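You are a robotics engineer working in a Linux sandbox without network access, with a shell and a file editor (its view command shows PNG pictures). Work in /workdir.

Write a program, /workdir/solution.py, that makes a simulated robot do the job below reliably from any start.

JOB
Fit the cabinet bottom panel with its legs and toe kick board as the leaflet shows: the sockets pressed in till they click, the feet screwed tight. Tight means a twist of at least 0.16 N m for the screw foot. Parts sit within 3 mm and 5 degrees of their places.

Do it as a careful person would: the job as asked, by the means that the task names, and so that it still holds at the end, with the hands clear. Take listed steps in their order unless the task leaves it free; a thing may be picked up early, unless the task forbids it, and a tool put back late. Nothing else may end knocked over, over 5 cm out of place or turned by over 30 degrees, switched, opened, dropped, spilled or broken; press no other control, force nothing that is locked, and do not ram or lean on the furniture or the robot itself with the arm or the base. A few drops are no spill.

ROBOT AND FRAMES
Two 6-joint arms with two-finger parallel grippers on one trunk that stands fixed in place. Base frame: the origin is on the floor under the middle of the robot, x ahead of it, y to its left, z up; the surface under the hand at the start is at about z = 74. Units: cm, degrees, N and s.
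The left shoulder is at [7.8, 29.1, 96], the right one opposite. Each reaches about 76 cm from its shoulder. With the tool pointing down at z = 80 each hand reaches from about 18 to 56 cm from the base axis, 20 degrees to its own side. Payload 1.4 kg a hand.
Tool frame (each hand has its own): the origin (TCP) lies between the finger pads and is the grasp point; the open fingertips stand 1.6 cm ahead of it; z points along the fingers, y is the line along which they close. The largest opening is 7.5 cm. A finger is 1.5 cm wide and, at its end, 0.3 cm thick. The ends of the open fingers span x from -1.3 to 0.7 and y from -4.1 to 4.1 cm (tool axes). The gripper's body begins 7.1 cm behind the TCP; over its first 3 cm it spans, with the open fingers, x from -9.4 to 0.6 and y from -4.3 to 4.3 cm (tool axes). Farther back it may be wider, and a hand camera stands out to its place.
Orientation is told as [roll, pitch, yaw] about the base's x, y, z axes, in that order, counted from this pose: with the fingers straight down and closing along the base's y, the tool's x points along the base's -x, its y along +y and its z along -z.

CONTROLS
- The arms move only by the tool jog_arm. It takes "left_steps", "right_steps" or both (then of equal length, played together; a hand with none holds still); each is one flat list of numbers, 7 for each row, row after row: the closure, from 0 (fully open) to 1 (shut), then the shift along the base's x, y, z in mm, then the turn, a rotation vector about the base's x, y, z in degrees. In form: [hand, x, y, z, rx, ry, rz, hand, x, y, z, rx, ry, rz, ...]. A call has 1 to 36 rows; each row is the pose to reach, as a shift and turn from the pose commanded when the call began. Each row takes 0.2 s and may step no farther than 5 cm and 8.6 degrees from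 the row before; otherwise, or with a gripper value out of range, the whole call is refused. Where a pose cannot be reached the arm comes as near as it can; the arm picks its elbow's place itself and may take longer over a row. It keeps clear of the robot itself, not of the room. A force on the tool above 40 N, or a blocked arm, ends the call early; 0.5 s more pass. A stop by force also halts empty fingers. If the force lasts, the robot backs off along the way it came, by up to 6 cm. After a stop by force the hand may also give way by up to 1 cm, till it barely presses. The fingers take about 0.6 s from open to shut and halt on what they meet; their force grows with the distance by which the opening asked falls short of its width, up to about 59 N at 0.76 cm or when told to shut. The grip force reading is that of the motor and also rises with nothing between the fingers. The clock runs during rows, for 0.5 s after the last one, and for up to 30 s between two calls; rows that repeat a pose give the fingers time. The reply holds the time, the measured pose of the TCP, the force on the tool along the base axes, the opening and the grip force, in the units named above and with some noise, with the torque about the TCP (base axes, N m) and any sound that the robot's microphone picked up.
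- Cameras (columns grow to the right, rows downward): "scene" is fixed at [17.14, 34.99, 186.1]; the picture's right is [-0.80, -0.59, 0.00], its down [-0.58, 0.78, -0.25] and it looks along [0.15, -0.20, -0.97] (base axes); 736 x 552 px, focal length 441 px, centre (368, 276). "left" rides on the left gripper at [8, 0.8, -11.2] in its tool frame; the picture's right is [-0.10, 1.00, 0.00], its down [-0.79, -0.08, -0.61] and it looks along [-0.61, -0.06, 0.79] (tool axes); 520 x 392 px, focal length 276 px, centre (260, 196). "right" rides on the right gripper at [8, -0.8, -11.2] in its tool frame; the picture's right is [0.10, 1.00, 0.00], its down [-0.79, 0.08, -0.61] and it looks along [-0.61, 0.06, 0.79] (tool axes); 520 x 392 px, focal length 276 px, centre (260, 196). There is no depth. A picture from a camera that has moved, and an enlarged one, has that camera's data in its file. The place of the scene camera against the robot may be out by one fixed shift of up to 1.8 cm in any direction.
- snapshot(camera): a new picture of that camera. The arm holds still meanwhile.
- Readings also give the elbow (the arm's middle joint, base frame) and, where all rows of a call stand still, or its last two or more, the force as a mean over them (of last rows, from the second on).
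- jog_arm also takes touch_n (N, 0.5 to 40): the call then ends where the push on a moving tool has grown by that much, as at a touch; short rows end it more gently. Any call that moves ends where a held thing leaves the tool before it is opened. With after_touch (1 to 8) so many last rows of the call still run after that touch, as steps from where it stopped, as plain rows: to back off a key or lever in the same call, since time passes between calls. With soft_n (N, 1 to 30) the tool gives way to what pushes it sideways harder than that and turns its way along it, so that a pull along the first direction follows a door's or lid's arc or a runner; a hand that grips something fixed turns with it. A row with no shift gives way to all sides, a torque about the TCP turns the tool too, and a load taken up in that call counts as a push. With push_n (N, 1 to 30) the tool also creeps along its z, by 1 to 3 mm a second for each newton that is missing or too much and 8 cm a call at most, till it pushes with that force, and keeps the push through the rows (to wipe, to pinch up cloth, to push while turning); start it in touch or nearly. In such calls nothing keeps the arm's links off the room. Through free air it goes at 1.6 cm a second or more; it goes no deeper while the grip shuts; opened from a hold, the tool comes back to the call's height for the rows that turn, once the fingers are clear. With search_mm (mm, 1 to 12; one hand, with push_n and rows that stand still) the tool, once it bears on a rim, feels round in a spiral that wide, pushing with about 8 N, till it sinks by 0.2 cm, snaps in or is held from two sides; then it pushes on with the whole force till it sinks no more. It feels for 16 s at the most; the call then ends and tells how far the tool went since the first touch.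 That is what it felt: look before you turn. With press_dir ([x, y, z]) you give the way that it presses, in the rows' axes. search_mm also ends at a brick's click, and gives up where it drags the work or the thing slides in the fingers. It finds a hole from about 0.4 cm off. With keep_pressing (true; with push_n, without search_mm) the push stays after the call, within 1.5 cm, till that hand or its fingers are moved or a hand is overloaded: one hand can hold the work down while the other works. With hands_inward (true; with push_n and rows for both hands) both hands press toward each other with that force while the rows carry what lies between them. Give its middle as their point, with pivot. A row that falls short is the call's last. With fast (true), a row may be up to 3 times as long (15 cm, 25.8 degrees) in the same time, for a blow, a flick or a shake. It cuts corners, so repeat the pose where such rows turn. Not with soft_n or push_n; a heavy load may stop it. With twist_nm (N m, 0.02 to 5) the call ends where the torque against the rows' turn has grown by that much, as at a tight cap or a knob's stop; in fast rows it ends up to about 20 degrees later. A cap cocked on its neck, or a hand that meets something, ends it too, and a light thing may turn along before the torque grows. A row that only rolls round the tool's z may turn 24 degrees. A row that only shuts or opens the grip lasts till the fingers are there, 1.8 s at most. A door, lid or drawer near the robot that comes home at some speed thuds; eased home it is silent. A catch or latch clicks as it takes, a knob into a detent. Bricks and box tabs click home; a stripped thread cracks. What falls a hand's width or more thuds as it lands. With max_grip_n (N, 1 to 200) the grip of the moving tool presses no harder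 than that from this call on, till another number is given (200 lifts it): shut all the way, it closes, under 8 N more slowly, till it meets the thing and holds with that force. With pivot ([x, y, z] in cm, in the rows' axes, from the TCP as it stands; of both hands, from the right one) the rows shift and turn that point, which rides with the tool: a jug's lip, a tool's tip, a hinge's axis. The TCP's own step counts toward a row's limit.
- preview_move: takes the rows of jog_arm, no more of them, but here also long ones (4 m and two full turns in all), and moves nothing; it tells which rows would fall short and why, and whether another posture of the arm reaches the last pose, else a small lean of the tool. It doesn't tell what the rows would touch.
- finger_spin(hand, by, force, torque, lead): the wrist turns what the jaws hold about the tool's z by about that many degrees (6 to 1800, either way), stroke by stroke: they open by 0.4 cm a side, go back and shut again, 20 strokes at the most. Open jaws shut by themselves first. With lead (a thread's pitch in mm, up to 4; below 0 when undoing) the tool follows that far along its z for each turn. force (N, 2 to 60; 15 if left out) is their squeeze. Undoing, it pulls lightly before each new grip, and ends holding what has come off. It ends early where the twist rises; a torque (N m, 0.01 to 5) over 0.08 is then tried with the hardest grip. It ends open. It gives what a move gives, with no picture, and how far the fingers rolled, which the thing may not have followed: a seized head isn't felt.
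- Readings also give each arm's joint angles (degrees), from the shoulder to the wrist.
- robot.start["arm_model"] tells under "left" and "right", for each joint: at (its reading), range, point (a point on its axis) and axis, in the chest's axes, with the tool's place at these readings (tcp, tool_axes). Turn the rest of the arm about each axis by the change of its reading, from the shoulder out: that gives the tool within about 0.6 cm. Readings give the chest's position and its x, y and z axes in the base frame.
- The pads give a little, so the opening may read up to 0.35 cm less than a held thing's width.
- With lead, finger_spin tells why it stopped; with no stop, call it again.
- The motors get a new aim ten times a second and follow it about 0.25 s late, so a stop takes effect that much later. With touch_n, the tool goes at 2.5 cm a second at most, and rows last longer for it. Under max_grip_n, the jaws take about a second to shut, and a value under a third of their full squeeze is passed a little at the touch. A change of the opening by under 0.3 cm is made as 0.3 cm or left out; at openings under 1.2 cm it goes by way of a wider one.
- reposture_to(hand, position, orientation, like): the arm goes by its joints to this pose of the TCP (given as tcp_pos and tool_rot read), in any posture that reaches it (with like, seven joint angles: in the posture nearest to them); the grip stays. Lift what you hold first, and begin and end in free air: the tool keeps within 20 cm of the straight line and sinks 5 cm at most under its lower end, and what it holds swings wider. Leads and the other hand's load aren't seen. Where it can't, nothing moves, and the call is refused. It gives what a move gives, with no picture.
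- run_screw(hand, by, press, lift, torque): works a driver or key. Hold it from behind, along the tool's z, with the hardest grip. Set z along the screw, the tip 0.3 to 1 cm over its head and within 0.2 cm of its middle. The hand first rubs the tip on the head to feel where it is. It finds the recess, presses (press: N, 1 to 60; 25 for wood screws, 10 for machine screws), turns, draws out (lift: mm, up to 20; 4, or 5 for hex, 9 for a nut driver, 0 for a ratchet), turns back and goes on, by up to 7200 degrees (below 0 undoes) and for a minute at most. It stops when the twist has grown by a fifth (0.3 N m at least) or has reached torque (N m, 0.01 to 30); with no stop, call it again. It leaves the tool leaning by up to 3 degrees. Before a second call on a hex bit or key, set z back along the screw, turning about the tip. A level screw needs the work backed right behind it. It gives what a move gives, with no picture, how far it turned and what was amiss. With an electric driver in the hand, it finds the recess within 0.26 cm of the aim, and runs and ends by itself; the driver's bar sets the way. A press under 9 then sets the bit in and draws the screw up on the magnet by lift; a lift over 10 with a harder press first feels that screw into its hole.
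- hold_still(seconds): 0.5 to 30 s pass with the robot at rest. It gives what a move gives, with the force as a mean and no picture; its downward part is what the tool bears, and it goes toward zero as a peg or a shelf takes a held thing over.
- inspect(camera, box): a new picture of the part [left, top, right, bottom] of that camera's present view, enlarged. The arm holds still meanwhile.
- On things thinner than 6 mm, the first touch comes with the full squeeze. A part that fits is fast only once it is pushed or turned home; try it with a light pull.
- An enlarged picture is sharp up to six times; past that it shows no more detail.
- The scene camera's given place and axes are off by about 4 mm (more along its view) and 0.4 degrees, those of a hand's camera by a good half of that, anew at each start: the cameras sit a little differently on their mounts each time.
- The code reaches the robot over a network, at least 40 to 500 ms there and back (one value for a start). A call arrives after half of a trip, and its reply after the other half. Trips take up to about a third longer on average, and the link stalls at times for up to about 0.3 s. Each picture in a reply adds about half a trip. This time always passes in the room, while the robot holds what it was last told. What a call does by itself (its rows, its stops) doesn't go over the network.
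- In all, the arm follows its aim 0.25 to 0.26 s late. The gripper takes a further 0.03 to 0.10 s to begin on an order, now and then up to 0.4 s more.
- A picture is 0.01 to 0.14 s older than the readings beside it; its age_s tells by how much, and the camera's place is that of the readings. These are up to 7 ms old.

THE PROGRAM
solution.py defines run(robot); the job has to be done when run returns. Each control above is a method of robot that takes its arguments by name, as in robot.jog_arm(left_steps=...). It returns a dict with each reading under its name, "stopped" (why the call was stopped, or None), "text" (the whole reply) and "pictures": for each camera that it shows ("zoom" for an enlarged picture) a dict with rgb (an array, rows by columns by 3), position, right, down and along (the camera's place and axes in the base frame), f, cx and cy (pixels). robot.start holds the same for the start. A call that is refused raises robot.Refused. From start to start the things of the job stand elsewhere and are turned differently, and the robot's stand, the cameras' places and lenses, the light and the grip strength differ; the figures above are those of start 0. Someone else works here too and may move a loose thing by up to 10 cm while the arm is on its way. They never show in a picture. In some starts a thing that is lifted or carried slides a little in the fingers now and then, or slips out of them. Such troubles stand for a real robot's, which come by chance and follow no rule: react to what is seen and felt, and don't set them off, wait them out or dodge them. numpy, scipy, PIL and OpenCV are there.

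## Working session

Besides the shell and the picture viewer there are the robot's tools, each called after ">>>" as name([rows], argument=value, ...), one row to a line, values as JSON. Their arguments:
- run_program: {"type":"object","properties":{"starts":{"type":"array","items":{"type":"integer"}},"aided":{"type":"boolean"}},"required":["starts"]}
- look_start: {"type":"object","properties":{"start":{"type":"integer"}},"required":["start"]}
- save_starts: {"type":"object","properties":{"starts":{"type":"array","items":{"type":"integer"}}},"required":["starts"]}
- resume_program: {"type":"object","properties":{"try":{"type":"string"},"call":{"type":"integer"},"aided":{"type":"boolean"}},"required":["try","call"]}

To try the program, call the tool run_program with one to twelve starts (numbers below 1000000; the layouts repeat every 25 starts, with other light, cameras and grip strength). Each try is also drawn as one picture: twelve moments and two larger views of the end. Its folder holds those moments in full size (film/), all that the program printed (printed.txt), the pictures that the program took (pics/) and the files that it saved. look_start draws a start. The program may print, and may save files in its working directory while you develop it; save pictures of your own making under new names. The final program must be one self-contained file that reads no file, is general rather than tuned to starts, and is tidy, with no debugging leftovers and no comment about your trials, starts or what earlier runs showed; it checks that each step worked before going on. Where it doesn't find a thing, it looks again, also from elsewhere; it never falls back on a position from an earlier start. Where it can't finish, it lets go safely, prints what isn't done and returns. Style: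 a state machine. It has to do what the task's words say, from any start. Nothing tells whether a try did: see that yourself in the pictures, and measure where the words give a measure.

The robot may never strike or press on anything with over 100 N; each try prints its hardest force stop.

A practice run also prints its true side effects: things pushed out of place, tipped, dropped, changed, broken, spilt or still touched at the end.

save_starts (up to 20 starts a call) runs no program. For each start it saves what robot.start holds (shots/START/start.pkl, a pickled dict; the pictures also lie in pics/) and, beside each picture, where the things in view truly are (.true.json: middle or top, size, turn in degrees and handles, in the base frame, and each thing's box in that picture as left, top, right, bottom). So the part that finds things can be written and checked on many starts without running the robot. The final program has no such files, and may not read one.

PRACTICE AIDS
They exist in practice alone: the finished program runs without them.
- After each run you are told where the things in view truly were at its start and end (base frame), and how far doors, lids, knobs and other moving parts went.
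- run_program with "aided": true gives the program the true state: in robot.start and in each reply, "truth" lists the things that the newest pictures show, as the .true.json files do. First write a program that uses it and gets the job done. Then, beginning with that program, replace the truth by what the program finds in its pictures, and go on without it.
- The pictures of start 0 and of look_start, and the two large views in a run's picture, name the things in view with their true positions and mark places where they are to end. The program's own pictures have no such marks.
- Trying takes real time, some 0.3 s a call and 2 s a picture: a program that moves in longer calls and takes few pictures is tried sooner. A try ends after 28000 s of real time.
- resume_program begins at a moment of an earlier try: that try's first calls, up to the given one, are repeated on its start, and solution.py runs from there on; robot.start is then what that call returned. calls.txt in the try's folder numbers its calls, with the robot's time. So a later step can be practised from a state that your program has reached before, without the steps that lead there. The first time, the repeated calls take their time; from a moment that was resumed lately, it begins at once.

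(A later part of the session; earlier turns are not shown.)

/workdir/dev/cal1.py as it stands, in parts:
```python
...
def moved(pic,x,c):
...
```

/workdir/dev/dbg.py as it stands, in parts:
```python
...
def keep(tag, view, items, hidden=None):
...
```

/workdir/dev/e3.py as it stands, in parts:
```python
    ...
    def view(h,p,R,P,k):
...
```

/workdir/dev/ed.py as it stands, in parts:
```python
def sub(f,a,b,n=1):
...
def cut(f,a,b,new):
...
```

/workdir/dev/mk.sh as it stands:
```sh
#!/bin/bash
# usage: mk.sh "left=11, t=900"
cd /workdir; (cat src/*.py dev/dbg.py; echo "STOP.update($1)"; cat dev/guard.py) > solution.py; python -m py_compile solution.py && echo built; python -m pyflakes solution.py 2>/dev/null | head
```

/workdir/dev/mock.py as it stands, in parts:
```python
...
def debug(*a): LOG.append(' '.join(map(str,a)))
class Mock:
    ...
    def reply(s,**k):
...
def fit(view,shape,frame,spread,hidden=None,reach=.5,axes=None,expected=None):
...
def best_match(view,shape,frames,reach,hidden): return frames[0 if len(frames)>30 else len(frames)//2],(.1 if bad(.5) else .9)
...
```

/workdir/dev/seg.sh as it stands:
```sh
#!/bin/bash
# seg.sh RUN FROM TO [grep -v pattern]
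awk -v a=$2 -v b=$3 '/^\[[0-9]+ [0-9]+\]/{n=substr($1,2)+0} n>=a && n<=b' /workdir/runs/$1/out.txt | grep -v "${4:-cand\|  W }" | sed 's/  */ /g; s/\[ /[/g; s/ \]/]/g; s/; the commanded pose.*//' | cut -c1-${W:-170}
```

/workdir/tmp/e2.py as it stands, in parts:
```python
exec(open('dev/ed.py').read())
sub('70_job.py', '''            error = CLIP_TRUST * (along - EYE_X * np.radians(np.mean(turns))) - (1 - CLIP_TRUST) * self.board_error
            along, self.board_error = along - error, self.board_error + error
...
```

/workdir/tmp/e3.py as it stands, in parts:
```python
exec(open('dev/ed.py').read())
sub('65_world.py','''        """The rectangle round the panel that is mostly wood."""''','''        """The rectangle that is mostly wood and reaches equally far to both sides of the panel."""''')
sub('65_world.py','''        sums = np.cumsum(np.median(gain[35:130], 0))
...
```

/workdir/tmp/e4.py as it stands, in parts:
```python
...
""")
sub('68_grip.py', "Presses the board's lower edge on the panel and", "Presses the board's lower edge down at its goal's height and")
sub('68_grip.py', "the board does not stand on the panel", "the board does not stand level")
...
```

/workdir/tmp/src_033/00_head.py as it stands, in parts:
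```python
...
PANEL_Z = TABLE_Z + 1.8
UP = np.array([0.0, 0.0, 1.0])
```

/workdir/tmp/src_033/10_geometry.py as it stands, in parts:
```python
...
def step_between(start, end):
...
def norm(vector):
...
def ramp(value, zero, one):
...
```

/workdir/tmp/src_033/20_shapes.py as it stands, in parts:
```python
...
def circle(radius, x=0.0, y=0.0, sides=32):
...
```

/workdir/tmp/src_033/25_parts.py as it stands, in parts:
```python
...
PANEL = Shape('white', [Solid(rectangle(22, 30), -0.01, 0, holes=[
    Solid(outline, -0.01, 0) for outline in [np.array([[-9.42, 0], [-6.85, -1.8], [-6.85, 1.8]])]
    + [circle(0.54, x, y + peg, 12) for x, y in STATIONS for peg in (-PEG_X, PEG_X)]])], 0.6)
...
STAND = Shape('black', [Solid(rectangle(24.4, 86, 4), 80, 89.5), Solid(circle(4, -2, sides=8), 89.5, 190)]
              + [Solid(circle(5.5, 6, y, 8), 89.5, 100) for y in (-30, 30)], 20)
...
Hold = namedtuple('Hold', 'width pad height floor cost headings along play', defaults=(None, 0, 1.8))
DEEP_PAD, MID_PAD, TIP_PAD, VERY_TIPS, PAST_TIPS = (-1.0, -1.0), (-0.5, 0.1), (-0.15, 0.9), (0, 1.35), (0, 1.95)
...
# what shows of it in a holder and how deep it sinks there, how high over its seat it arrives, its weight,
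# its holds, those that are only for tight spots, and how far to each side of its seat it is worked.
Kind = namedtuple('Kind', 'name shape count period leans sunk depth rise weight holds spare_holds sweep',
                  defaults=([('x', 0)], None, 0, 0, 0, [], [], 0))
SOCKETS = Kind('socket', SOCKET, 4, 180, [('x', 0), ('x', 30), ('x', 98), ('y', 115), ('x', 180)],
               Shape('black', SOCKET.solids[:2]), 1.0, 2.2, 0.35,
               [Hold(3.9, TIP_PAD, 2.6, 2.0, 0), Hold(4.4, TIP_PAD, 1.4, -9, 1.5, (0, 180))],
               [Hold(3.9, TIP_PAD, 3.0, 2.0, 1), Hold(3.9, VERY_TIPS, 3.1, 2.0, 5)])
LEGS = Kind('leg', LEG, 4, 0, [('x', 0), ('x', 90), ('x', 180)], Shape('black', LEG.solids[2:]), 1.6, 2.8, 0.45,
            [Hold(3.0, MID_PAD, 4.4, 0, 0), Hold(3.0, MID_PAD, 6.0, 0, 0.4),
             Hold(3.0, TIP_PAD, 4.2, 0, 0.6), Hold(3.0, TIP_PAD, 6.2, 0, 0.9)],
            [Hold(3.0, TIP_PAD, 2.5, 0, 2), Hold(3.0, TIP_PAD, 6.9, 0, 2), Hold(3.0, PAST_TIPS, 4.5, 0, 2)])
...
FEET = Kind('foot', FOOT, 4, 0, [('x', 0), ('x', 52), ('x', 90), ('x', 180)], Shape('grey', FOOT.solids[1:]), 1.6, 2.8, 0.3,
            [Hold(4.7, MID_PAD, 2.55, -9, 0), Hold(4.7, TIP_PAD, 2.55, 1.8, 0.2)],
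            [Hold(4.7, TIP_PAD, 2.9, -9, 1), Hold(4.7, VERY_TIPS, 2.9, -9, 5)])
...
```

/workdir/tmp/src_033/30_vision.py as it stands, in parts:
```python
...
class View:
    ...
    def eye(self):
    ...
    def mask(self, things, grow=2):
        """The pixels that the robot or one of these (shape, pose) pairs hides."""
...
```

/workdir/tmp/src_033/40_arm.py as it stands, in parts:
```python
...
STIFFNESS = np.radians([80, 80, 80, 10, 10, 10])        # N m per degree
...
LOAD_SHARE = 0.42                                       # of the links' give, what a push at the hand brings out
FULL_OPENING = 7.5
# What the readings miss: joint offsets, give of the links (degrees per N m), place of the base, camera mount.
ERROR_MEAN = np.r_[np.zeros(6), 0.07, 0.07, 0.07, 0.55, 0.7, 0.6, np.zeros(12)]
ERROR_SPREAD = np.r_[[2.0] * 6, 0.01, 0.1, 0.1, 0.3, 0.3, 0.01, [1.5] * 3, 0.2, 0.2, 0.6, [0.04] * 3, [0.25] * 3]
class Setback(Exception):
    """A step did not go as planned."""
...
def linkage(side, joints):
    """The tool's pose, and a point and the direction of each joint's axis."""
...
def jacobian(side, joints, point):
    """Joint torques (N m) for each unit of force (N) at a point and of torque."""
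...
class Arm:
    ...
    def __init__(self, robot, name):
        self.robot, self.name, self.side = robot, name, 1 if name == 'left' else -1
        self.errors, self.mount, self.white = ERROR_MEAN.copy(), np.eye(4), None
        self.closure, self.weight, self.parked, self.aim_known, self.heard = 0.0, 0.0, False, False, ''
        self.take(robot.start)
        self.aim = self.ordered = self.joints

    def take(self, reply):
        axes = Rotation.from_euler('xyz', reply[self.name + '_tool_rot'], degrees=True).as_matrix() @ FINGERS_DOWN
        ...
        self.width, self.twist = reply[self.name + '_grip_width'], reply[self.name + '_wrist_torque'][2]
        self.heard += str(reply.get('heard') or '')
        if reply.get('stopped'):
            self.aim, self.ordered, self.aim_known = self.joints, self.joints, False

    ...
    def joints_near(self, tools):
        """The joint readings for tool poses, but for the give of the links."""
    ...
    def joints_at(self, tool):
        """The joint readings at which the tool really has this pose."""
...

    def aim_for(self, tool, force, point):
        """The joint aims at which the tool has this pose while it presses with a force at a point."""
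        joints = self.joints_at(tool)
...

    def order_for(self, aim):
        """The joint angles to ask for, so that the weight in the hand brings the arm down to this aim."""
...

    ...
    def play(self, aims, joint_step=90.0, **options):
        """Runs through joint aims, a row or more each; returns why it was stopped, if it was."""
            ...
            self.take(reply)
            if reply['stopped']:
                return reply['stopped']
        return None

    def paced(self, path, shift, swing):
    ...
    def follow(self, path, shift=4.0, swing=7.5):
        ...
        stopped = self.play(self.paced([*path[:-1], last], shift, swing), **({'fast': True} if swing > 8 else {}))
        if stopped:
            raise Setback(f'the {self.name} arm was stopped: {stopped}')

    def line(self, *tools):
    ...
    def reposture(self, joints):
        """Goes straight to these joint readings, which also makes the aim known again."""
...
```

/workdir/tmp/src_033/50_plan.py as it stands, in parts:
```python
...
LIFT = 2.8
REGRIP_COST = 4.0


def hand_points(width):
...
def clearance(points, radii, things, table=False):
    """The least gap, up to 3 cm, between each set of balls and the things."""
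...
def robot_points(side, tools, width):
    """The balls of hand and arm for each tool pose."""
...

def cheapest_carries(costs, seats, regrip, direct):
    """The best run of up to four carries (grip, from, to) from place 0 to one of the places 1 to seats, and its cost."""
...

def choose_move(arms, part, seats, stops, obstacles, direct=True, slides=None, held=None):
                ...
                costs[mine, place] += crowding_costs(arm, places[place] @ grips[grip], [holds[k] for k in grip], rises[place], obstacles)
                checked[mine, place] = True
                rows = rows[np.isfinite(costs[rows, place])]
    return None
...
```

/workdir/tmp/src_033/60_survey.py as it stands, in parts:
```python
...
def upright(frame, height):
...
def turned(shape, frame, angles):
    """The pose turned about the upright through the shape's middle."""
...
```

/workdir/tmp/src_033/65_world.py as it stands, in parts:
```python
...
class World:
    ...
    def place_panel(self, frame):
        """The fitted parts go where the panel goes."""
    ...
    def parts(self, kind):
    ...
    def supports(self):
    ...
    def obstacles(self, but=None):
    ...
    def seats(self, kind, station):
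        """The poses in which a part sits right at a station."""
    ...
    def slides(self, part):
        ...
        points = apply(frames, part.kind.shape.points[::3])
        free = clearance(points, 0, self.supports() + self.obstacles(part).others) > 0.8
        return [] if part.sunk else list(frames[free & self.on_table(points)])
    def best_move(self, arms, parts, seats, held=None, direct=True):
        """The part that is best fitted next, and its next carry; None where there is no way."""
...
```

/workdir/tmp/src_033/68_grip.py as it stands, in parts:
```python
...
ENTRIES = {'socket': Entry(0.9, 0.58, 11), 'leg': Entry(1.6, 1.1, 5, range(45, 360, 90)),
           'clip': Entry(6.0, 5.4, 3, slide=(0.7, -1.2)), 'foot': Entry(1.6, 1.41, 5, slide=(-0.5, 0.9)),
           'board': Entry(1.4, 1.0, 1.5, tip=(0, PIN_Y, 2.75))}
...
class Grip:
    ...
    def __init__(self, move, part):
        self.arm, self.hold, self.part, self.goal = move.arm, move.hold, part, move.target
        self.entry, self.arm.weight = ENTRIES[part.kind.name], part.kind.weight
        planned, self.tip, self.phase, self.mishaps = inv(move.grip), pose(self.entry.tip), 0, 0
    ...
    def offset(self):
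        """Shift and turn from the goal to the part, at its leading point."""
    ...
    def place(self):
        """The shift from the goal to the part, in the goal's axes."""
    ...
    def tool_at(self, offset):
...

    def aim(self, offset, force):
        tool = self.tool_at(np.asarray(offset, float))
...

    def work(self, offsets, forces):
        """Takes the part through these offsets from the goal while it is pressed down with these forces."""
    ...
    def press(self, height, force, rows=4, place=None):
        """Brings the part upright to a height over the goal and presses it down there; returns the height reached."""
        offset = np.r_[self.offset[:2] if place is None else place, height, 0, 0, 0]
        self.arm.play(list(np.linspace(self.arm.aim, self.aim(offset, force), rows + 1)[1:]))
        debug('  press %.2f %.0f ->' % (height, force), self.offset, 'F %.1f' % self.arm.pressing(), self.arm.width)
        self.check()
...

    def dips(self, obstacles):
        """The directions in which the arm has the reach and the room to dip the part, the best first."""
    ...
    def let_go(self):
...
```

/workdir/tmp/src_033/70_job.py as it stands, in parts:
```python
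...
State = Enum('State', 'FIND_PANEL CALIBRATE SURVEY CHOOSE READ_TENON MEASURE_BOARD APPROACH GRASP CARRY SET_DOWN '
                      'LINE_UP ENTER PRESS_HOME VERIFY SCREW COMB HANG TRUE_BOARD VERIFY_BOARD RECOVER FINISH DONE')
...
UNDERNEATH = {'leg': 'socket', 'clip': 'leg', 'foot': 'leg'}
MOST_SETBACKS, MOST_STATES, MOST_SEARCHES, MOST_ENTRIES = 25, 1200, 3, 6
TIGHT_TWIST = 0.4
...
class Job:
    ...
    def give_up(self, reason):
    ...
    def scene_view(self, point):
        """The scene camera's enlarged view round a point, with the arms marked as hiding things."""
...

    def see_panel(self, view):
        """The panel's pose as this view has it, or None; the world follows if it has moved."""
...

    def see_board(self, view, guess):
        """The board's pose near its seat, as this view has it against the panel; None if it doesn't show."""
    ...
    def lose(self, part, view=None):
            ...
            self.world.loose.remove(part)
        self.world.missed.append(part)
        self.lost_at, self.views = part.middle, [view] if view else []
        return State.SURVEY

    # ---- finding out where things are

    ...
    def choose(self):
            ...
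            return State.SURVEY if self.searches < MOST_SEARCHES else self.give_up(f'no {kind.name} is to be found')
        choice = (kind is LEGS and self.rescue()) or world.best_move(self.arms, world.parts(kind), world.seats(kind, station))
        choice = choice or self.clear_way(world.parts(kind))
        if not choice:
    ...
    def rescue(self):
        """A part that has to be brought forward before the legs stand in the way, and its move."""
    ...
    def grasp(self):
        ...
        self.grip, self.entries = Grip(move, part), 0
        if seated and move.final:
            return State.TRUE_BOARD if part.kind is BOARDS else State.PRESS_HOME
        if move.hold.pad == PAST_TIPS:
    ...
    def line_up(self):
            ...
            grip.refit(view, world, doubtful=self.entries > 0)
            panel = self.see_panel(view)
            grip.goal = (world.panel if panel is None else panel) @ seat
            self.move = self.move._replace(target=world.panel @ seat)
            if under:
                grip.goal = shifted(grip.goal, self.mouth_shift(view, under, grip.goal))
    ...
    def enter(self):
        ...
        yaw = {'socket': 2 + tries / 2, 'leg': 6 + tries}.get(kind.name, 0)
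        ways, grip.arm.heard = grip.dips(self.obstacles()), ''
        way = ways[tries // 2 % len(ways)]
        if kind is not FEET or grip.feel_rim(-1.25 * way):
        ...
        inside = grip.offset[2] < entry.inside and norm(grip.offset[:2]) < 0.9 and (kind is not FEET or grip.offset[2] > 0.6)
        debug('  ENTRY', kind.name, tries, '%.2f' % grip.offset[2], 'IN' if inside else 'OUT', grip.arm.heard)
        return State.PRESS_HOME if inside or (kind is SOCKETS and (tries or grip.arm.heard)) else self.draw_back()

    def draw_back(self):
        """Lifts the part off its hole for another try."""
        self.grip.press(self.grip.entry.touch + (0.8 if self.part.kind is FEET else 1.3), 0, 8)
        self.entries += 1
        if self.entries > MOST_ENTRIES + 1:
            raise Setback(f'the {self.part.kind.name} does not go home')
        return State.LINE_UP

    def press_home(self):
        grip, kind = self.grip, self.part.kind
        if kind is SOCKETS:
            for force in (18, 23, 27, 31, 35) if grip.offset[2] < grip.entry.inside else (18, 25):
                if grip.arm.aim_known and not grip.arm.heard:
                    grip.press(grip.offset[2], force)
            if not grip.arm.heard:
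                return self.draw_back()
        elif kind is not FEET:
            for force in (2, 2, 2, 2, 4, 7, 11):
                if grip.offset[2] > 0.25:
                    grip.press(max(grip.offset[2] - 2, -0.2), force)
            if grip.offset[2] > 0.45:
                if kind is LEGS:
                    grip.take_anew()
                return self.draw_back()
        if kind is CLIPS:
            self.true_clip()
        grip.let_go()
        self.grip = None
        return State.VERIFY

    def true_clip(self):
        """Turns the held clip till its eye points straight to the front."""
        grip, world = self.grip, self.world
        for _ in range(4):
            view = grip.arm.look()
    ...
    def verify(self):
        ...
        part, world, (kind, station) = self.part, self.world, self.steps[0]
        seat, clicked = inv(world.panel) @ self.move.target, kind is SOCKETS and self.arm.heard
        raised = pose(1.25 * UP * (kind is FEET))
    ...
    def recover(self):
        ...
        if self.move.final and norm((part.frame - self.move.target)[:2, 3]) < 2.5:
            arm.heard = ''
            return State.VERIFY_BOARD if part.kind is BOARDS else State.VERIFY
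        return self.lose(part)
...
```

```bash
cd /workdir && python - <<'E'
exec(open('dev/ed.py').read())
# arm
sub('40_arm.py',"""FULL_OPENING = 7.5
""","""FULL_OPENING = 7.5
OUT_OF_REACH = 'out of reach'
""")
sub('40_arm.py',"""        self.closure, self.weight, self.parked, self.aim_known, self.heard = 0.0, 0.0, False, False, ''
""","""        self.closure, self.weight, self.parked, self.aim_known, self.clicked = 0.0, 0.0, False, False, False
""")
sub('40_arm.py',"""        self.heard += str(reply.get('heard') or '')
        if reply.get('stopped'):
""","""        self.clicked |= any(sound in str(reply.get('heard')) for sound in ('snap', 'click'))
        self.stopped = reply.get('stopped')
        if self.stopped:
""")
cut('40_arm.py',"    def aim_for(self, tool, force, point):","    def order_for",'''    def lead(self, joints, force, point):
        """By how much the aims must run ahead of these joint readings to press with a force at a point."""
        torques = jacobian(self.side, joints + self.errors[:6], point)[:, :3] @ force
        return torques * (1 / STIFFNESS + LOAD_SHARE * self.errors[6:12])

    def aim_for(self, tool, force, point):
        """The joint aims at which the tool has this pose while it presses with a force at a point."""
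        joints = self.joints_at(tool)
        return joints + self.lead(joints, force, point)

''')
sub('40_arm.py',"""            if reply['stopped']:
                return reply['stopped']
        return None
""","""            if OUT_OF_REACH in reply['text'] and not self.stopped:
                debug('  SHORT', [line for line in reply['text'].split('\\n') if OUT_OF_REACH in line], self.aim, self.joints)
                self.reposture(self.joints)
                self.stopped = OUT_OF_REACH
            if self.stopped:
                break
        return self.stopped
""")
sub('40_arm.py',"""        if stopped:
            raise Setback(f'the {self.name} arm was stopped: {stopped}')
""","""        if stopped == OUT_OF_REACH:
            self.reposture(last)
        elif stopped:
            raise Setback(f'the {self.name} arm was stopped: {stopped}')
""")
# kinds
sub('25_parts.py',"""# its holds, those that are only for tight spots, and how far to each side of its seat it is worked.
Kind = namedtuple('Kind', 'name shape count period leans sunk depth rise weight holds spare_holds sweep',
                  defaults=([('x', 0)], None, 0, 0, 0, [], [], 0))""","""# its holds, those that are only for tight spots, how far to each side of its seat it is worked, and the force
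# that snaps it home.
Kind = namedtuple('Kind', 'name shape count period leans sunk depth rise weight holds spare_holds sweep snap',
                  defaults=([('x', 0)], None, 0, 0, 0, [], [], 0, 0))""")
sub('25_parts.py',"Hold(3.9, VERY_TIPS, 3.1, 2.0, 5)])","Hold(3.9, VERY_TIPS, 3.1, 2.0, 5)], snap=23)")
sub('50_plan.py',"""def cheapest_carries(""",'''def pressing_costs(arm, tools, force):
    """What it costs to press down at each tool pose: the robot lets its aim run only so far ahead, and not into its stand."""
    costs = np.zeros(len(tools))
    for index, (tool, joints) in enumerate(zip(tools, arm.joints_near(tools))):
        here, ahead = (linkage(arm.side, joints + lead)[0] for lead in (0, arm.lead(joints, -force * UP, tool[:3, 3])))
        gap = clearance(*robot_points(arm.side, ahead, 4), [(STAND, np.eye(4))])
        costs[index] = 4 * max(ramp(norm((ahead - here)[:3, 3]), 10.5, 14), ramp(gap, 1, -0.5))
    return costs


def cheapest_carries(''')
sub('50_plan.py',"""                checked[mine, place] = True
""","""                if part.kind.snap and 0 < place <= len(seats):
                    costs[mine, place] += pressing_costs(arm, places[place] @ grips[grip], part.kind.snap)
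                checked[mine, place] = True
""")
sub('65_world.py',"self.supports() + self.obstacles(part).others) > 0.8","self.supports() + self.obstacles(part).others + self.lumps) > 0.8")
# grip
sub('68_grip.py',"self.entry, self.arm.weight = ENTRIES[part.kind.name], part.kind.weight","self.entry, self.arm.weight, self.arm.clicked = ENTRIES[part.kind.name], part.kind.weight, False")
sub('68_grip.py',"""    def dips(self, obstacles):""",'''    def swings(self):
        """Whether the part follows a swing to either side; one that is caught in its hole does not."""
        middle, swing, ends = self.offset, np.r_[1.1 * self.goal[:3, 0], 0, 0, 0], []
        for side in (1, -1, 0):
            self.work([middle + side * swing] * 4, [0] * 4)
            ends.append(self.place[0])
        debug('  swing %.2f' % (ends[0] - ends[1]))
        return ends[0] - ends[1] > 1.0

    def dips(self, obstacles):''')
# job
cut('70_job.py',"    def see_panel(self, view):","    def see_board",'''    def fit_panel(self, view, guess=None):
        """The panel in a view, close to a guess or else anywhere near its last place."""
        world, spread, reach = self.world, [0.3, 0.3, 0.2, 0.25, 0.25, 0.5], 0.7
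        things = world.things(self.grip and self.grip.part) + ([(self.part.kind.shape, self.grip.frame)] if self.grip else [])
        hidden = view.mask(things, 3)
        if guess is None:
            guess, _ = best_match(view, PANEL, turned(PANEL, world.panel, range(-15, 16, 3)), 12, hidden)
            guess, spread, reach = upright(guess, PANEL_Z), [1, 1, 0.2, 0.25, 0.25, 3], 1.2
        found = fit(view, PANEL, guess, spread, hidden, reach)
        debug('  panel', step_between(world.panel, found.frame), '%.2f %.2f %.2f' % found[2:], 'WIDE' * (reach > 1))
        keep('panel', view, [(PANEL, found.frame)], hidden)
        return found

    def see_panel(self, view):
        """The panel's pose as this view has it, or None; the world follows if it has moved."""
        found = self.fit_panel(view, self.world.panel)
        if found.support < 0.6 and found.cover > 0.07:
            from_above = self.fit_panel(self.scene_view(self.world.panel[:3, 3])).frame
            for other in (self.fit_panel(view, from_above), self.fit_panel(view)):
                if other.support > max(found.support + 0.15, 0.7) and other.cover > 0.07:
                    found = other
        if found.support < 0.35:
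            return None
        if found.cover > 0.07:
            self.world.place_panel(found.frame)
        return found.frame

''')
sub('70_job.py',"""            panel = self.see_panel(view)
            grip.goal""","""            panel = self.see_panel(view)
            if panel is None:
                self.see_panel(self.scene_view(world.panel[:3, 3]))
            grip.goal""")
sub('70_job.py',"""        choice = (kind is LEGS and self.rescue()) or world.best_move(self.arms, world.parts(kind), world.seats(kind, station))
""","""        parts = [part for part in world.parts(kind) if part.seated] or world.parts(kind)
        choice = (kind is LEGS and self.rescue()) or world.best_move(self.arms, parts, world.seats(kind, station))
""")
sub('70_job.py',"        if seated and move.final:\n","        if seated and move.final and abs(self.grip.offset[5]) < 45:\n")
sub('70_job.py',"""        ways, grip.arm.heard = grip.dips(self.obstacles()), ''
""","""        ways = grip.dips(self.obstacles())
""")
sub('70_job.py',"'IN' if inside else 'OUT', grip.arm.heard)","'IN' if inside else 'OUT', grip.arm.clicked)")
sub('70_job.py',"(tries or grip.arm.heard)","(tries or grip.arm.clicked)")
cut('70_job.py',"    def draw_back(self):","        elif kind is not FEET:",'''    def draw_back(self):
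        """Lifts the part off its hole for another try, unless it proves to be caught in there."""
        grip, part = self.grip, self.part
        height = grip.press(grip.entry.touch + (0.8 if part.kind is FEET else 1.3), 0, 8)
        if part.kind is FEET and not grip.swings():
            grip.press(height - 0.8, grip.entry.force)
            return self.leave()
        if part.kind is SOCKETS and (grip.arm.clicked or height < grip.entry.touch - 0.2):
            return self.leave()
        self.entries += 1
        if self.entries > MOST_ENTRIES + 1:
            raise Setback(f'the {part.kind.name} does not go home')
        return State.LINE_UP

    def leave(self):
        """Lets go of a part in its hole; a socket that has not clicked is taken anew and pressed again."""
        part = self.part
        self.grip.let_go()
        self.grip = None
        if part.kind is SOCKETS and not self.arm.clicked and part.failures < 3:
            part.failures, part.seated = part.failures + 1, True
            return State.CHOOSE
        return State.VERIFY

    def press_home(self):
        grip, kind = self.grip, self.part.kind
        if kind is SOCKETS:
            inside = grip.offset[2] < grip.entry.inside
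            for force in (18, 23, 27, 31, 35) if inside else (18, 25):
                if not (grip.arm.clicked or grip.arm.stopped):
                    grip.press(grip.offset[2], force)
            if not (grip.arm.clicked or (inside and grip.arm.stopped)):
                return self.draw_back()
''')
sub('70_job.py',"""            self.true_clip()
        grip.let_go()
        self.grip = None
        return State.VERIFY
""","""            self.true_clip()
        return self.leave()
""")
sub('70_job.py',"kind is SOCKETS and self.arm.heard","kind is SOCKETS and self.arm.clicked")
sub('70_job.py',"""            arm.heard = ''
""","""            arm.clicked = False
""")
sub('70_job.py',"""        self.world.missed.append(part)
""","""        self.world.missed.append(part)
        self.setbacks += 1
        if self.setbacks >= MOST_SETBACKS:
            return self.give_up(f'the {part.kind.name} is lost')
""")
sub('70_job.py',"MOST_ENTRIES = 25, 1200, 3, 6","MOST_ENTRIES = 40, 1200, 3, 6")
E
grep -n "heard" src/*.py dev/*.py; sh dev/mk.sh "t=300, left=11, resume='/workdir/runs/033_start49/s0103_J.pkl'"; cat dev/mock.py | head -50
```

```text
src/40_arm.py:106:        self.clicked |= any(sound in str(reply.get('heard')) for sound in ('snap', 'click'))
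dev/mock.py:22:        s.w[n]=w; d=s.reply(heard='snap' if s.snap else None); s.snap=False
dev/x0.py:67:        a.heard=''; st=a.play([a.aim_for(nudged(seat,np.array(d,float))@inv(held),-F*UP,seat[:3,3]+d[2]*UP) for d,F in zip(steps,forces)],**o)
dev/x0.py:74:        tool=shifted(seat,[*off,height])@inv(held); aim=a.aim_for(tool,-force*UP,seat[:3,3]+height*UP); a.heard=''
dev/x1.py:9:        if a.heard or d[2]<ok: break
dev/x1.py:17:        if a.heard: break
built
# kinematic mock: mock.py STASH SEED FAILRATE
exec(open('dev/lib.py').read())
rng=np.random.default_rng(int(sys.argv[2])); RATE=float(sys.argv[3]); LOG=[]
def bad(k=1): return rng.random()<RATE*k
def debug(*a): LOG.append(' '.join(map(str,a)))
class Mock:
    class Refused(Exception): pass
    def __init__(s):
        s.T={n:linkage(sd,joints_for(sd,pose([8,55*sd,100],tool_axes(85*sd))))[0] for n,sd in(('left',1),('right',-1))}; s.w={'left':7.5,'right':7.5}; s.start=s.reply(); s.snap=False; s.tw=0.1
    def reply(s,**k):
        d=dict(stopped=None,**k)
        for n,T in s.T.items():
            d[n+'_tcp_pos']=T[:3,3]; d[n+'_tool_rot']=Rotation.from_matrix(T[:3,:3]@FINGERS_DOWN).as_euler('xyz',degrees=True); d[n+'_grip_width']=s.w[n]; d[n+'_wrist_torque']=[0,0,getattr(s,'tw',0)]
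        return d
    def jog_arm(s,**k):
        n='left' if 'left_steps' in k else 'right'; R=np.array(k[n+'_steps']).reshape(-1,7); assert len(R)<=36
        lim=3 if k.get('fast') else 1; prev=np.zeros(7)
        for r in R:
            assert norm(r[1:4]-prev[1:4])<=50*lim and norm(rotvec(rot(r[4:])@rot(prev[4:]).T))<=8.6*lim,(r,prev); prev=r
        s.T[n]=nudged(s.T[n],np.r_[R[-1,1:4]/10,R[-1,4:]]); w=7.5*(1-R[-1,0])
        if R[-1,0]==1: w=(0 if bad(.1) else s.w[n] if s.w[n]<.1 else (FEET.holds[0] if J.part in J.world.fitted.values() else J.move.hold).width-.1)
        s.w[n]=w; d=s.reply(heard='snap' if s.snap else None); s.snap=False
        if bad(.05): d['stopped']='mock stop'
        if k.get('twist_nm') and rng.random()<.3: d['stopped']='twist'; s.tw=.5
        elif R[-1,0]<1: s.tw=.1
        return d
    def reposture_to(s,hand,position,orientation,like):
        s.T[hand]=pose(position,Rotation.from_euler('xyz',orientation,degrees=True).as_matrix()@FINGERS_DOWN); return s.reply()
    def pic(s,camera):
        C=pose([17,35,186],np.array([[-.8,-.59,0],[-.58,.78,-.25],[.15,-.2,-.97]]).T) if camera=='scene' else s.T[camera]@camera_in_tool(1 if camera=='left' else -1)
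        h,w,f=(552,736,441) if camera=='scene' else (392,520,276)
        return dict(rgb=np.full((h,w,3),128,'uint8'),position=C[:3,3],right=C[:3,0],down=C[:3,1],along=C[:3,2],f=f,cx=w/2,cy=h/2)
    def snapshot(s,camera): return s.reply(pictures={camera:s.pic(camera)})
    def inspect(s,camera,box): return s.reply(pictures={'zoom':s.pic(camera)})
M=Mock()
def fit(view,shape,frame,spread,hidden=None,reach=.5,axes=None,expected=None):
    if bad(.5): return Fit(frame,np.eye(6),.1,1,.1)
    return Fit(nudged(frame,rng.normal(size=6)*np.minimum(spread,1)*(.03+bad()*.5)),100*np.eye(6),.9,1,.9)
def match(view,shape,frame,reach,hidden): return (.1 if bad(.5) else .9),np.zeros(2)
def best_match(view,shape,frames,reach,hidden): return frames[0 if len(frames)>30 else len(frames)//2],(.1 if bad(.5) else .9)
_aim=Arm.aim_for
def aim_for(self,tool,force,point):
    if force[2]<-20 and not bad(2): M.snap=True
    return _aim(self,shifted(tool,UP*.6*(force[2]<-1.9 and bad())),force*0,point)
_press=Grip.press
def press(self,height,force,rows=4,place=None):
    if force>=3 and force==self.entry.force and not bad(3): height=min(height,self.entry.inside-.15)
    return _press(self,height,force,rows,place)
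Grip.press=press
_push=Grip.push
```

```bash
cd /workdir && sed -i "s/d=dict(stopped=None,\*\*k)/d=dict(stopped=None,text='',**k)/" dev/mock.py && sed -i "s/        if bad(.05): d\['stopped'\]='mock stop'/        if bad(.05): d['stopped']='mock stop'\n        elif bad(.05): d['text']='hand out of reach'/" dev/mock.py && (timeout 500 python dev/mock.py runs/022_start1/s0049_J.pkl 1 0.05 | tail -5 | cut -c1-300); sh dev/mk.sh "t=330, left=11, resume='/workdir/runs/033_start49/s0103_J.pkl'"
```

```text
All parts are fitted.
{'CHOOSE': 26, 'APPROACH': 16, 'GRASP': 16, 'CARRY': 16, 'LINE_UP': 14, 'ENTER': 14, 'PRESS_HOME': 14, 'VERIFY': 14, 'READ_TENON': 4, 'SCREW': 4, 'MEASURE_BOARD': 1, 'SET_DOWN': 1, 'COMB': 1, 'HANG': 1, 'TRUE_BOARD': 1, 'VERIFY_BOARD': 1, 'FINISH': 1, 'DONE': 1} 0
built
```

>>> resume_program(try="033_start49", call=103)

```text
start 49: the program ran to its end; ended at 238 s after 19 calls; force stops 0; side effects: none; picture: runs/036_start49/film.png
truly, at the start (base frame, cm): plinth leg middle [61.3, -4.4, 77.8], turned -10.0 degrees; plinth leg middle [25.4, 11.5, 77.8], turned 71.0 degrees; plinth leg middle [57.2, 19.1, 77.8], turned -4.0 degrees; plinth leg middle [62.5, -10.7, 77.8], turned -140.0 degrees; kick clip middle [33.2, 62.6, 74.8], turned -113.0 degrees; kick clip middle [26.0, 41.1, 74.8], turned 38.0 degrees; toe kick board middle [37.2, -19.9, 79.4], turned 1.0 degrees; leg socket middle [33.9, 47.4, 75.8], turned 178.0 degrees; screw foot middle [60.7, 9.9, 75.6], turned -124.0 degrees; leg socket middle [55.8, 29.0, 75.8], turned 76.0 degrees; screw foot middle [24.5, -11.5, 75.7], turned 130.0 degrees; leg socket middle [42.6, 63.1, 75.8], turned -72.0 degrees; screw foot middle [46.7, -30.2, 75.6], turned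 -160.0 degrees; leg socket middle [62.3, 47.4, 75.8], turned -37.0 degrees; screw foot middle [36.1, -10.2, 75.8], turned -90.0 degrees; board holder middle [37.2, -20.9, 75.2], turned -179.0 degrees
truly, at the end (base frame, cm): plinth leg middle [61.3, -4.4, 77.8], turned -10.0 degrees; plinth leg middle [25.4, 11.5, 77.8], turned 71.0 degrees; plinth leg middle [57.2, 19.1, 77.8], turned -4.0 degrees; plinth leg middle [62.5, -10.7, 77.8], turned -140.0 degrees; kick clip middle [33.2, 62.6, 74.8], turned -113.0 degrees; kick clip middle [26.0, 41.1, 74.8], turned 38.0 degrees; toe kick board middle [37.2, -19.9, 79.4], turned 1.0 degrees; leg socket middle [35.2, 30.6, 76.6], turned -90.0 degrees; screw foot middle [60.7, 9.9, 75.6], turned -124.0 degrees; leg socket middle [47.0, 30.5, 76.6], turned 90.0 degrees; screw foot middle [24.5, -11.5, 75.7], turned 130.0 degrees; leg socket middle [46.8, 9.5, 76.6], turned -90.0 degrees; screw foot middle [46.7, -30.2, 75.6], turned -160.0 degrees; leg socket middle [35.0, 9.6, 76.6], turned -90.0 degrees; screw foot middle [36.1, -10.2, 75.8], turned -90.0 degrees; cabinet bottom panel middle [39.8, 20.0, 74.9], turned -90.0 degrees
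stopped early
```

```bash
cd /workdir && W=250 dev/seg.sh 036_start49 100 140 "inhand\|dips\|== "; sh dev/mk.sh "t=330, left=13, resume='/workdir/runs/033_start152/s0068_J.pkl'"
```

```text
[104 204] move socket [63.39 46.13 75.58] lean 0 False left (3.9, (-0.15, 0.9), 2.6, 2.0) tilt 30 cost 2.1 True [35.72 8.37 74.8]
[106 208] seen [-0.03 0.33 0.39 0.08 -0.55 -0.86] 0.88 1.00 0.86 
[108 212] grasp [0.29 -0.01 0.14 0.23 -0.3 -0.05] 3.78 [0.23 0.07 0.01 0.16 -0.48 0.26]
[109 213] lifted [-0.03 -0. -0.24 0.1 0.07 -0.01] F -0.0
[111 219] arrived [0.09 0.03 0.06 -0.16 -0.04 0.08] [28.84 16.42 122.59 22.2 63.91 -57.64]
[112 219] panel [-0.16 -0.1 -0.01 -0.45 0.19 -0.19] 1.00 0.17 0.42 
[112 219] off [0.38 0.17 2.67 0.26 -0.34 0.69] 
[114 221] panel [0. 0.11 0.09 -0.44 0.17 -0.03] 0.94 0.15 0.38 
[114 221] off [0.11 -0.09 0.04 -0.02 -0.27 0.16] 
[115 228] work -> [-0.11 0.01 0.83 0.15 0.05 -0.05] F 2.4 3.78
[116 230] press 0.53 11 -> [-0.31 0.12 0.33 0.46 0.3 -0.] F 8.7 3.78
[116 230] ENTRY socket 0 0.33 IN False
[117 231] press 0.33 18 -> [-0.47 0.05 0.11 0.26 0.25 -0.13] F 14.8 3.78
[118 233] reply jog_arm {'heard': 'snap'}
[118 233] press 0.11 23 -> [-0.79 0.15 -0.43 0.61 0.78 -0.12] F 16.6 3.78
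[119 234] press -0.43 0 -> [-0.14 -0.15 -0.03 -0.67 -1.26 -0.11] F 0.8 3.78
[122 238] panel [0.05 -0.02 0.07 -0.17 0.29 0.1] 1.00 0.15 0.40 
[122 238] verify 0.95 1.00 [35.59 8.38 76.65] 
[122 238] cpu 2
built
```

>>> resume_program(try="033_start152", call=68)

```text
start 152: the program ran to its end; ended at 277 s after 66 calls; force stops 0; side effects: none; picture: runs/037_start152/film.png
truly, at the start (base frame, cm): plinth leg middle [66.0, 8.6, 77.8], turned -127.0 degrees; plinth leg middle [67.1, -2.1, 77.8], turned -43.0 degrees; plinth leg middle [68.2, -18.0, 77.8], turned 53.0 degrees; plinth leg middle [70.0, -25.9, 75.5], turned -94.0 degrees; kick clip middle [40.4, 53.8, 74.8], turned -107.0 degrees; kick clip middle [38.0, 40.4, 74.8], turned 179.0 degrees; toe kick board middle [55.5, -30.5, 79.4], turned 2.0 degrees; leg socket middle [52.2, 39.3, 76.6], turned -86.0 degrees; screw foot middle [33.1, -4.7, 75.6], turned -110.0 degrees; leg socket middle [52.8, 30.7, 76.6], turned -86.0 degrees; screw foot middle [37.0, -21.0, 75.8], turned -94.0 degrees; leg socket middle [36.6, 31.2, 75.8], turned 84.0 degrees; screw foot middle [33.4, -13.3, 75.7], turned -114.0 degrees; leg socket middle [59.3, 50.1, 75.8], turned -12.0 degrees; screw foot middle [44.8, -21.5, 75.8], turned -94.0 degrees; cabinet bottom panel middle [49.9, 10.0, 74.9], turned -90.0 degrees
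truly, at the end (base frame, cm): plinth leg middle [66.0, 8.6, 77.8], turned -127.0 degrees; plinth leg middle [67.1, -2.1, 77.8], turned -43.0 degrees; plinth leg middle [68.2, -18.0, 77.8], turned 53.0 degrees; plinth leg middle [70.0, -25.9, 75.5], turned -94.0 degrees; kick clip middle [40.4, 53.8, 74.8], turned -107.0 degrees; kick clip middle [38.0, 40.4, 74.8], turned 179.0 degrees; toe kick board middle [55.5, -30.5, 79.4], turned 2.0 degrees; leg socket middle [56.6, -0.6, 77.0], turned -90.0 degrees; screw foot middle [33.1, -4.7, 75.6], turned -110.0 degrees; leg socket middle [52.8, 30.7, 76.6], turned -86.0 degrees; screw foot middle [37.0, -21.0, 75.8], turned -94.0 degrees; leg socket middle [56.7, 20.4, 76.6], turned 90.0 degrees; screw foot middle [33.4, -13.3, 75.7], turned -114.0 degrees; leg socket middle [59.3, 50.1, 75.8], turned -12.0 degrees; screw foot middle [44.8, -21.5, 75.8], turned -94.0 degrees; cabinet bottom panel middle [49.6, 10.0, 74.9], turned -90.0 degrees
stopped early
```

```bash
cd /workdir && W=250 dev/seg.sh 037_start152 60 140 "inhand\|dips\|== "
```

```text
[69 152] move socket [52.06 39.48 76.61] lean 0 True left (3.9, (-0.15, 0.9), 2.6, 2.0) tilt 30 cost 5.0 True [56.94 -0.23 74.8]
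[71 157] seen [0.14 0. -0.05 0.08 -0.16 0.13] 0.97 1.00 0.91 
[73 161] grasp [-0.05 -0.07 0.13 0.01 0.02 -0.13] 3.8 [0.03 -0.07 0.17 -0.04 -0.06 -0.13]
[74 163] lifted [-0.1 -0.02 -0.2 -0.19 0.37 -0.04] F -0.7
[76 168] arrived [-0.01 -0.04 0.15 -0.38 -0.25 -0.03] [32.31 57.65 54.86 33.29 91.71 0.01]
[77 168] panel [-0.02 -0.1 -0.09 -0.01 0.1 0.16] 1.00 0.22 0.39 
[77 168] off [-0.01 -0.01 2.97 -0.44 -0.42 -0.58] 
[79 170] panel [-0.07 -0.04 -0.06 0.05 0.13 -0.02] 0.97 0.12 0.45 
[79 170] off [0.04 -0.02 0.18 -0.31 -0.11 -0.13] 
[80 178] work -> [0.09 -0.05 0.82 0.31 -0.39 -0.33] F 2.0 3.8
[81 179] press 0.52 11 -> [-0.08 -0.27 0.33 0.04 0.13 -0.53] F 9.7 3.8
[81 179] ENTRY socket 0 0.33 IN False
[82 181] reply jog_arm {'stopped': 'stopped in row 4 (left hand): the arm was blocked
[82 181] press 0.33 18 -> [-0.01 -0.23 0.32 -0.15 -0.31 -0.58] F -0.0 3.8
[83 183] press 0.32 0 -> [-0.03 -0.22 0.31 0.17 0.19 -0.48] F -0.1 3.8
[85 187] move socket [56.86 -0.58 76.88] lean 0 False left (3.9, (-0.15, 0.9), 2.6, 2.0) tilt 30 cost 5.1 True [56.88 -0.35 74.8]
[86 189] resync left False [-0.23 -0.58 -0.54 -0.38 0.18 -0.44]
[88 190] seen [0.1 0.28 0.05 -0.09 -0.08 0.15] 1.00 0.24 0.33 
[90 194] panel [0.08 0.09 0.05 0.02 -0.01 -0.15] 0.72 0.43 0.75 
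[90 194] cand socket [56.92 -0.28 77.1] 0.89 lean 0 False
[90 194] cand socket [28.54 5.84 75.77] 0.46 lean 0 False
[90 194] W board [55.36 -31.81 79.03] yaw 2 lean 1 False
[90 194] W leg holder [48.98 -18.03 74.95] yaw 176 lean 0 False
[90 194] W socket holder [56.57 35.28 74.67] yaw 4 lean 1 False
[90 194] W clip [37.83 40.53 74.74] yaw 89 lean 0 False
[90 194] W clip [40.24 54.05 74.82] yaw 163 lean 0 False
[90 194] W foot [44.81 -21.78 75.91] yaw 3 lean 0 True
[90 194] W foot [33.16 -4.71 75.81] yaw 0 lean 0 False
[90 194] W foot [37.07 -21.3 76.05] yaw 4 lean 1 True
[90 194] W foot [33.33 -13.32 75.97] yaw -2 lean 0 False
[90 194] W socket [52.71 30.63 76.52] yaw 94 lean 0 True
[90 194] W socket [59.15 50.41 75.64] yaw 168 lean 0 False
[90 194] W leg [66.41 8.96 77.47] yaw -35 lean 0 False
[90 194] W leg [67.47 -1.78 77.48] yaw -34 lean 0 False
[90 194] W leg [70.08 -25.77 75.44] yaw 86 lean 90 False
[90 194] W leg [68.27 -17.84 77.76] yaw -7 lean 0 False
[90 194] W socket [56.92 -0.28 77.1] yaw 90 lean 0 False
[90 194] missing {}
[90 194] move socket [56.92 -0.28 77.1] lean 0 False left (3.9, (-0.15, 0.9), 2.6, 2.0) tilt 30 cost 5.1 True [56.94 -0.28 74.8]
[92 201] seen [-0.22 0.16 0.01 -0.04 0.01 -0.15] 1.00 0.20 0.24 
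[94 206] grasp [0.02 -0.04 0.22 0.07 -0.16 -0.09] 3.8 [0.07 -0.08 0.16 0.02 -0.25 -0.09]
[95 207] lifted [0.02 -0.04 -0.03 -0.11 0.06 -0.24] F -0.0
[97 210] arrived [-0.12 -0.08 -0.11 0.15 0.13 -0.11] [32.48 58.62 52.83 35.16 91.95 0.07]
[98 210] panel [-0.33 0.15 -0.09 -0. 0.11 -0.12] 1.00 0.22 0.38 
[98 210] off [0.28 -0.17 2.66 0.11 -0.06 -0.05] 
[100 213] panel [-0.07 -0.02 -0.07 0.04 0.13 0.02] 0.97 0.12 0.44 
[100 213] off [0.04 -0.04 0.22 0.04 -0.11 0.19] 
[101 220] work -> [-0. -0.17 0.65 0.33 -0.43 -0.26] F 1.8 3.8
[102 222] press 0.35 11 -> [-0.13 -0.31 0.25 -0.02 0.14 -0.42] F 10.0 3.8
[102 222] ENTRY socket 0 0.25 IN False
[103 224] reply jog_arm {'stopped': 'stopped in row 4 (left hand): the arm was blocked
[103 224] press 0.25 18 -> [-0.03 -0.23 0.27 -0.14 -0.34 -0.41] F -0.0 3.8
[104 226] press 0.27 0 -> [-0.02 -0.22 0.25 0.04 0.25 -0.31] F -0.2 3.8
[106 229] move socket [56.5 -0.39 76.81] lean 0 False left (3.9, (-0.15, 0.9), 2.6, 2.0) tilt 30 cost 5.0 True [56.51 -0.17 74.8]
[107 231] resync left False [-0.12 -0.73 0.09 -0.91 0.5 -0.31]
[109 232] seen [0.07 0.2 0.13 -0.26 -0.21 0.66] 0.96 0.24 0.35 
[111 237] grasp [0.05 -0.14 0.2 -0.25 0.02 0.] 3.78 [0.15 -0.08 0.28 -0.31 -0.42 0.2]
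[112 240] reply jog_arm {'stopped': 'stopped in row 4 (left hand): the arm was blocked
[112 240] press 0.16 18 -> [-0.01 -0.28 0.12 -0.42 -0.03 -0.11] F -0.0 3.78
[113 241] press 0.12 0 -> [-0.05 -0.32 0.1 -0.26 0.23 -0.11] F -0.0 3.78
[115 245] move socket [56.47 -0.47 76.75] lean 0 False left (3.9, (-0.15, 0.9), 2.6, 2.0) tilt 30 cost 5.0 True [56.51 -0.17 74.8]
[116 247] resync left False [-0.03 -1.03 -0.08 -0.61 0.5 -0.22]
[118 248] seen [0.15 0.06 0.13 -0.2 -0.17 0.29] 1.00 0.23 0.37 
[120 253] grasp [-0.01 -0.02 0.1 -0.18 -0.13 -0.05] 3.8 [0.15 -0.03 0.19 0. -0.48 0.05]
[121 255] reply jog_arm {'stopped': 'stopped in row 4 (left hand): the arm was blocked
[121 255] press 0.10 18 -> [-0.05 -0.35 0.04 -0.48 -0.46 -0.12] F -0.0 3.8
[122 257] press 0.04 0 -> [-0.08 -0.36 0.03 -0.14 0.27 -0.16] F -0.0 3.8
[124 261] move socket [56.44 -0.52 76.68] lean 0 False left (3.9, (-0.15, 0.9), 2.6, 2.0) tilt 30 cost 5.0 True [56.51 -0.17 74.8]
[125 263] resync left False [0.07 -1.26 0.34 -0.99 0.64 -0.14]
[127 264] seen [0.29 0.06 0.16 -0.23 -0.24 0.31] 1.00 0.24 0.38 
[129 268] grasp [-0.03 -0.04 0.16 -0.15 0.09 -0.1] 3.8 [0.09 -0. 0.21 0.02 -0.13 0.05]
[130 271] reply jog_arm {'stopped': 'stopped in row 4 (left hand): the arm was blocked
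[130 271] press 0.03 18 -> [-0.06 -0.38 -0.02 -0.45 -0.24 -0.17] F -0.0 3.8
[131 272] press -0.02 0 -> [-0.09 -0.43 -0.03 -0.18 0.17 -0.06] F -0.0 3.8
[134 276] panel [-0.11 -0.25 -0.01 0.06 0.07 -0.13] 1.00 0.15 0.45 
[134 276] verify 0.93 1.00 [56.38 -0.43 76.65] 
[134 276] cpu 10
```

```bash
cd /workdir && python - <<'E'
exec(open('dev/ed.py').read())
cut('50_plan.py',"def pressing_costs(","def cheapest_carries(",'''def overrun(arm, tool, force):
    """By how much (cm) the aim runs too far ahead of the tool under this force, or too near to the robot's stand."""
    joints = arm.joints_near(tool)
    here, ahead = (linkage(arm.side, joints + lead)[0] for lead in (0, arm.lead(joints, force, tool[:3, 3])))
    return max(norm((ahead - here)[:3, 3]) - MOST_LEAD, 1.5 - 2 * clearance(*robot_points(arm.side, ahead, 4), [(STAND, np.eye(4))]))


def firm_way(arm, tool, force):
    """The way to press down with this force: slanted just so far as it takes to keep the aim in bounds."""
    for slant in (0, 0.07, 0.14, 0.21, 0.28):
        ways = np.c_[circle(slant, sides=12), np.full(12, -1)]
        overruns = [overrun(arm, tool, force * way) for way in ways]
        if min(overruns) < 0:
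            break
    debug('  firm', force, slant, ways[np.argmin(overruns)], '%.1f' % min(overruns))
    return ways[np.argmin(overruns)]


''')
sub('50_plan.py',"costs[mine, place] += pressing_costs(arm, places[place] @ grips[grip], part.kind.snap)",
 "costs[mine, place] += [max(0.4 + 0.7 * overrun(arm, tool, -part.kind.snap * UP), 0) for tool in places[place] @ grips[grip]]")
sub('50_plan.py',"REGRIP_COST = 4.0\n","REGRIP_COST = 4.0\nMOST_LEAD = 11.5                                        # the robot takes an arm that lags more for blocked\n")
cut('68_grip.py',"    def aim(self, offset, force):","    def work(",'''    def aim(self, offset, force, way=-UP):
        tool = self.tool_at(np.asarray(offset, float))
        return self.arm.aim_for(tool, force * way, (tool @ self.held @ self.tip)[:3, 3])

''')
sub('68_grip.py',"""        self.arm.play(list(np.linspace(self.arm.aim, self.aim(offset, force), rows + 1)[1:]))
""","""        way = firm_way(self.arm, self.arm.tool, force) if force > 12 else -UP
        self.arm.play(list(np.linspace(self.arm.aim, self.aim(offset, force, way), rows + 1)[1:]))
""")
E
grep -n "def circle" -A4 src/20_shapes.py; sh dev/mk.sh "t=330, left=13, raw=1, resume='/workdir/runs/033_start152/s0068_J.pkl'"
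```

```text
5:def circle(radius, x=0.0, y=0.0, sides=32):
6-    angle = (np.arange(sides) + 0.5) * 2 * np.pi / sides
7-    return np.c_[np.cos(angle), np.sin(angle)] * radius / np.cos(np.pi / sides) ** 0.5 + [x, y]
8-
9-
built
```

>>> resume_program(try="033_start152", call=68)

```text
start 152: the program ran to its end; ended at 188 s after 18 calls; force stops 0; side effects: none; picture: runs/038_start152/film.png
truly, at the start (base frame, cm): plinth leg middle [66.0, 8.6, 77.8], turned -127.0 degrees; plinth leg middle [67.1, -2.1, 77.8], turned -43.0 degrees; plinth leg middle [68.2, -18.0, 77.8], turned 53.0 degrees; plinth leg middle [70.0, -25.9, 75.5], turned -94.0 degrees; kick clip middle [40.4, 53.8, 74.8], turned -107.0 degrees; kick clip middle [38.0, 40.4, 74.8], turned 179.0 degrees; toe kick board middle [55.5, -30.5, 79.4], turned 2.0 degrees; leg socket middle [52.2, 39.3, 76.6], turned -86.0 degrees; screw foot middle [33.1, -4.7, 75.6], turned -110.0 degrees; leg socket middle [52.8, 30.7, 76.6], turned -86.0 degrees; screw foot middle [37.0, -21.0, 75.8], turned -94.0 degrees; leg socket middle [36.6, 31.2, 75.8], turned 84.0 degrees; screw foot middle [33.4, -13.3, 75.7], turned -114.0 degrees; leg socket middle [59.3, 50.1, 75.8], turned -12.0 degrees; screw foot middle [44.8, -21.5, 75.8], turned -94.0 degrees; cabinet bottom panel middle [49.9, 10.0, 74.9], turned -90.0 degrees
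truly, at the end (base frame, cm): plinth leg middle [66.0, 8.6, 77.8], turned -127.0 degrees; plinth leg middle [67.1, -2.1, 77.8], turned -43.0 degrees; plinth leg middle [68.2, -18.0, 77.8], turned 53.0 degrees; plinth leg middle [70.0, -25.9, 75.5], turned -94.0 degrees; kick clip middle [40.4, 53.8, 74.8], turned -107.0 degrees; kick clip middle [38.0, 40.4, 74.8], turned 179.0 degrees; toe kick board middle [55.5, -30.5, 79.4], turned 2.0 degrees; leg socket middle [56.8, -0.6, 76.6], turned -90.0 degrees; screw foot middle [33.1, -4.7, 75.6], turned -110.0 degrees; leg socket middle [52.8, 30.7, 76.6], turned -86.0 degrees; screw foot middle [37.0, -21.0, 75.8], turned -94.0 degrees; leg socket middle [56.9, 20.5, 76.6], turned 90.0 degrees; screw foot middle [33.4, -13.3, 75.7], turned -114.0 degrees; leg socket middle [59.3, 50.1, 75.8], turned -12.0 degrees; screw foot middle [44.8, -21.5, 75.8], turned -94.0 degrees; cabinet bottom panel middle [49.7, 10.0, 74.9], turned -90.0 degrees
stopped early
```

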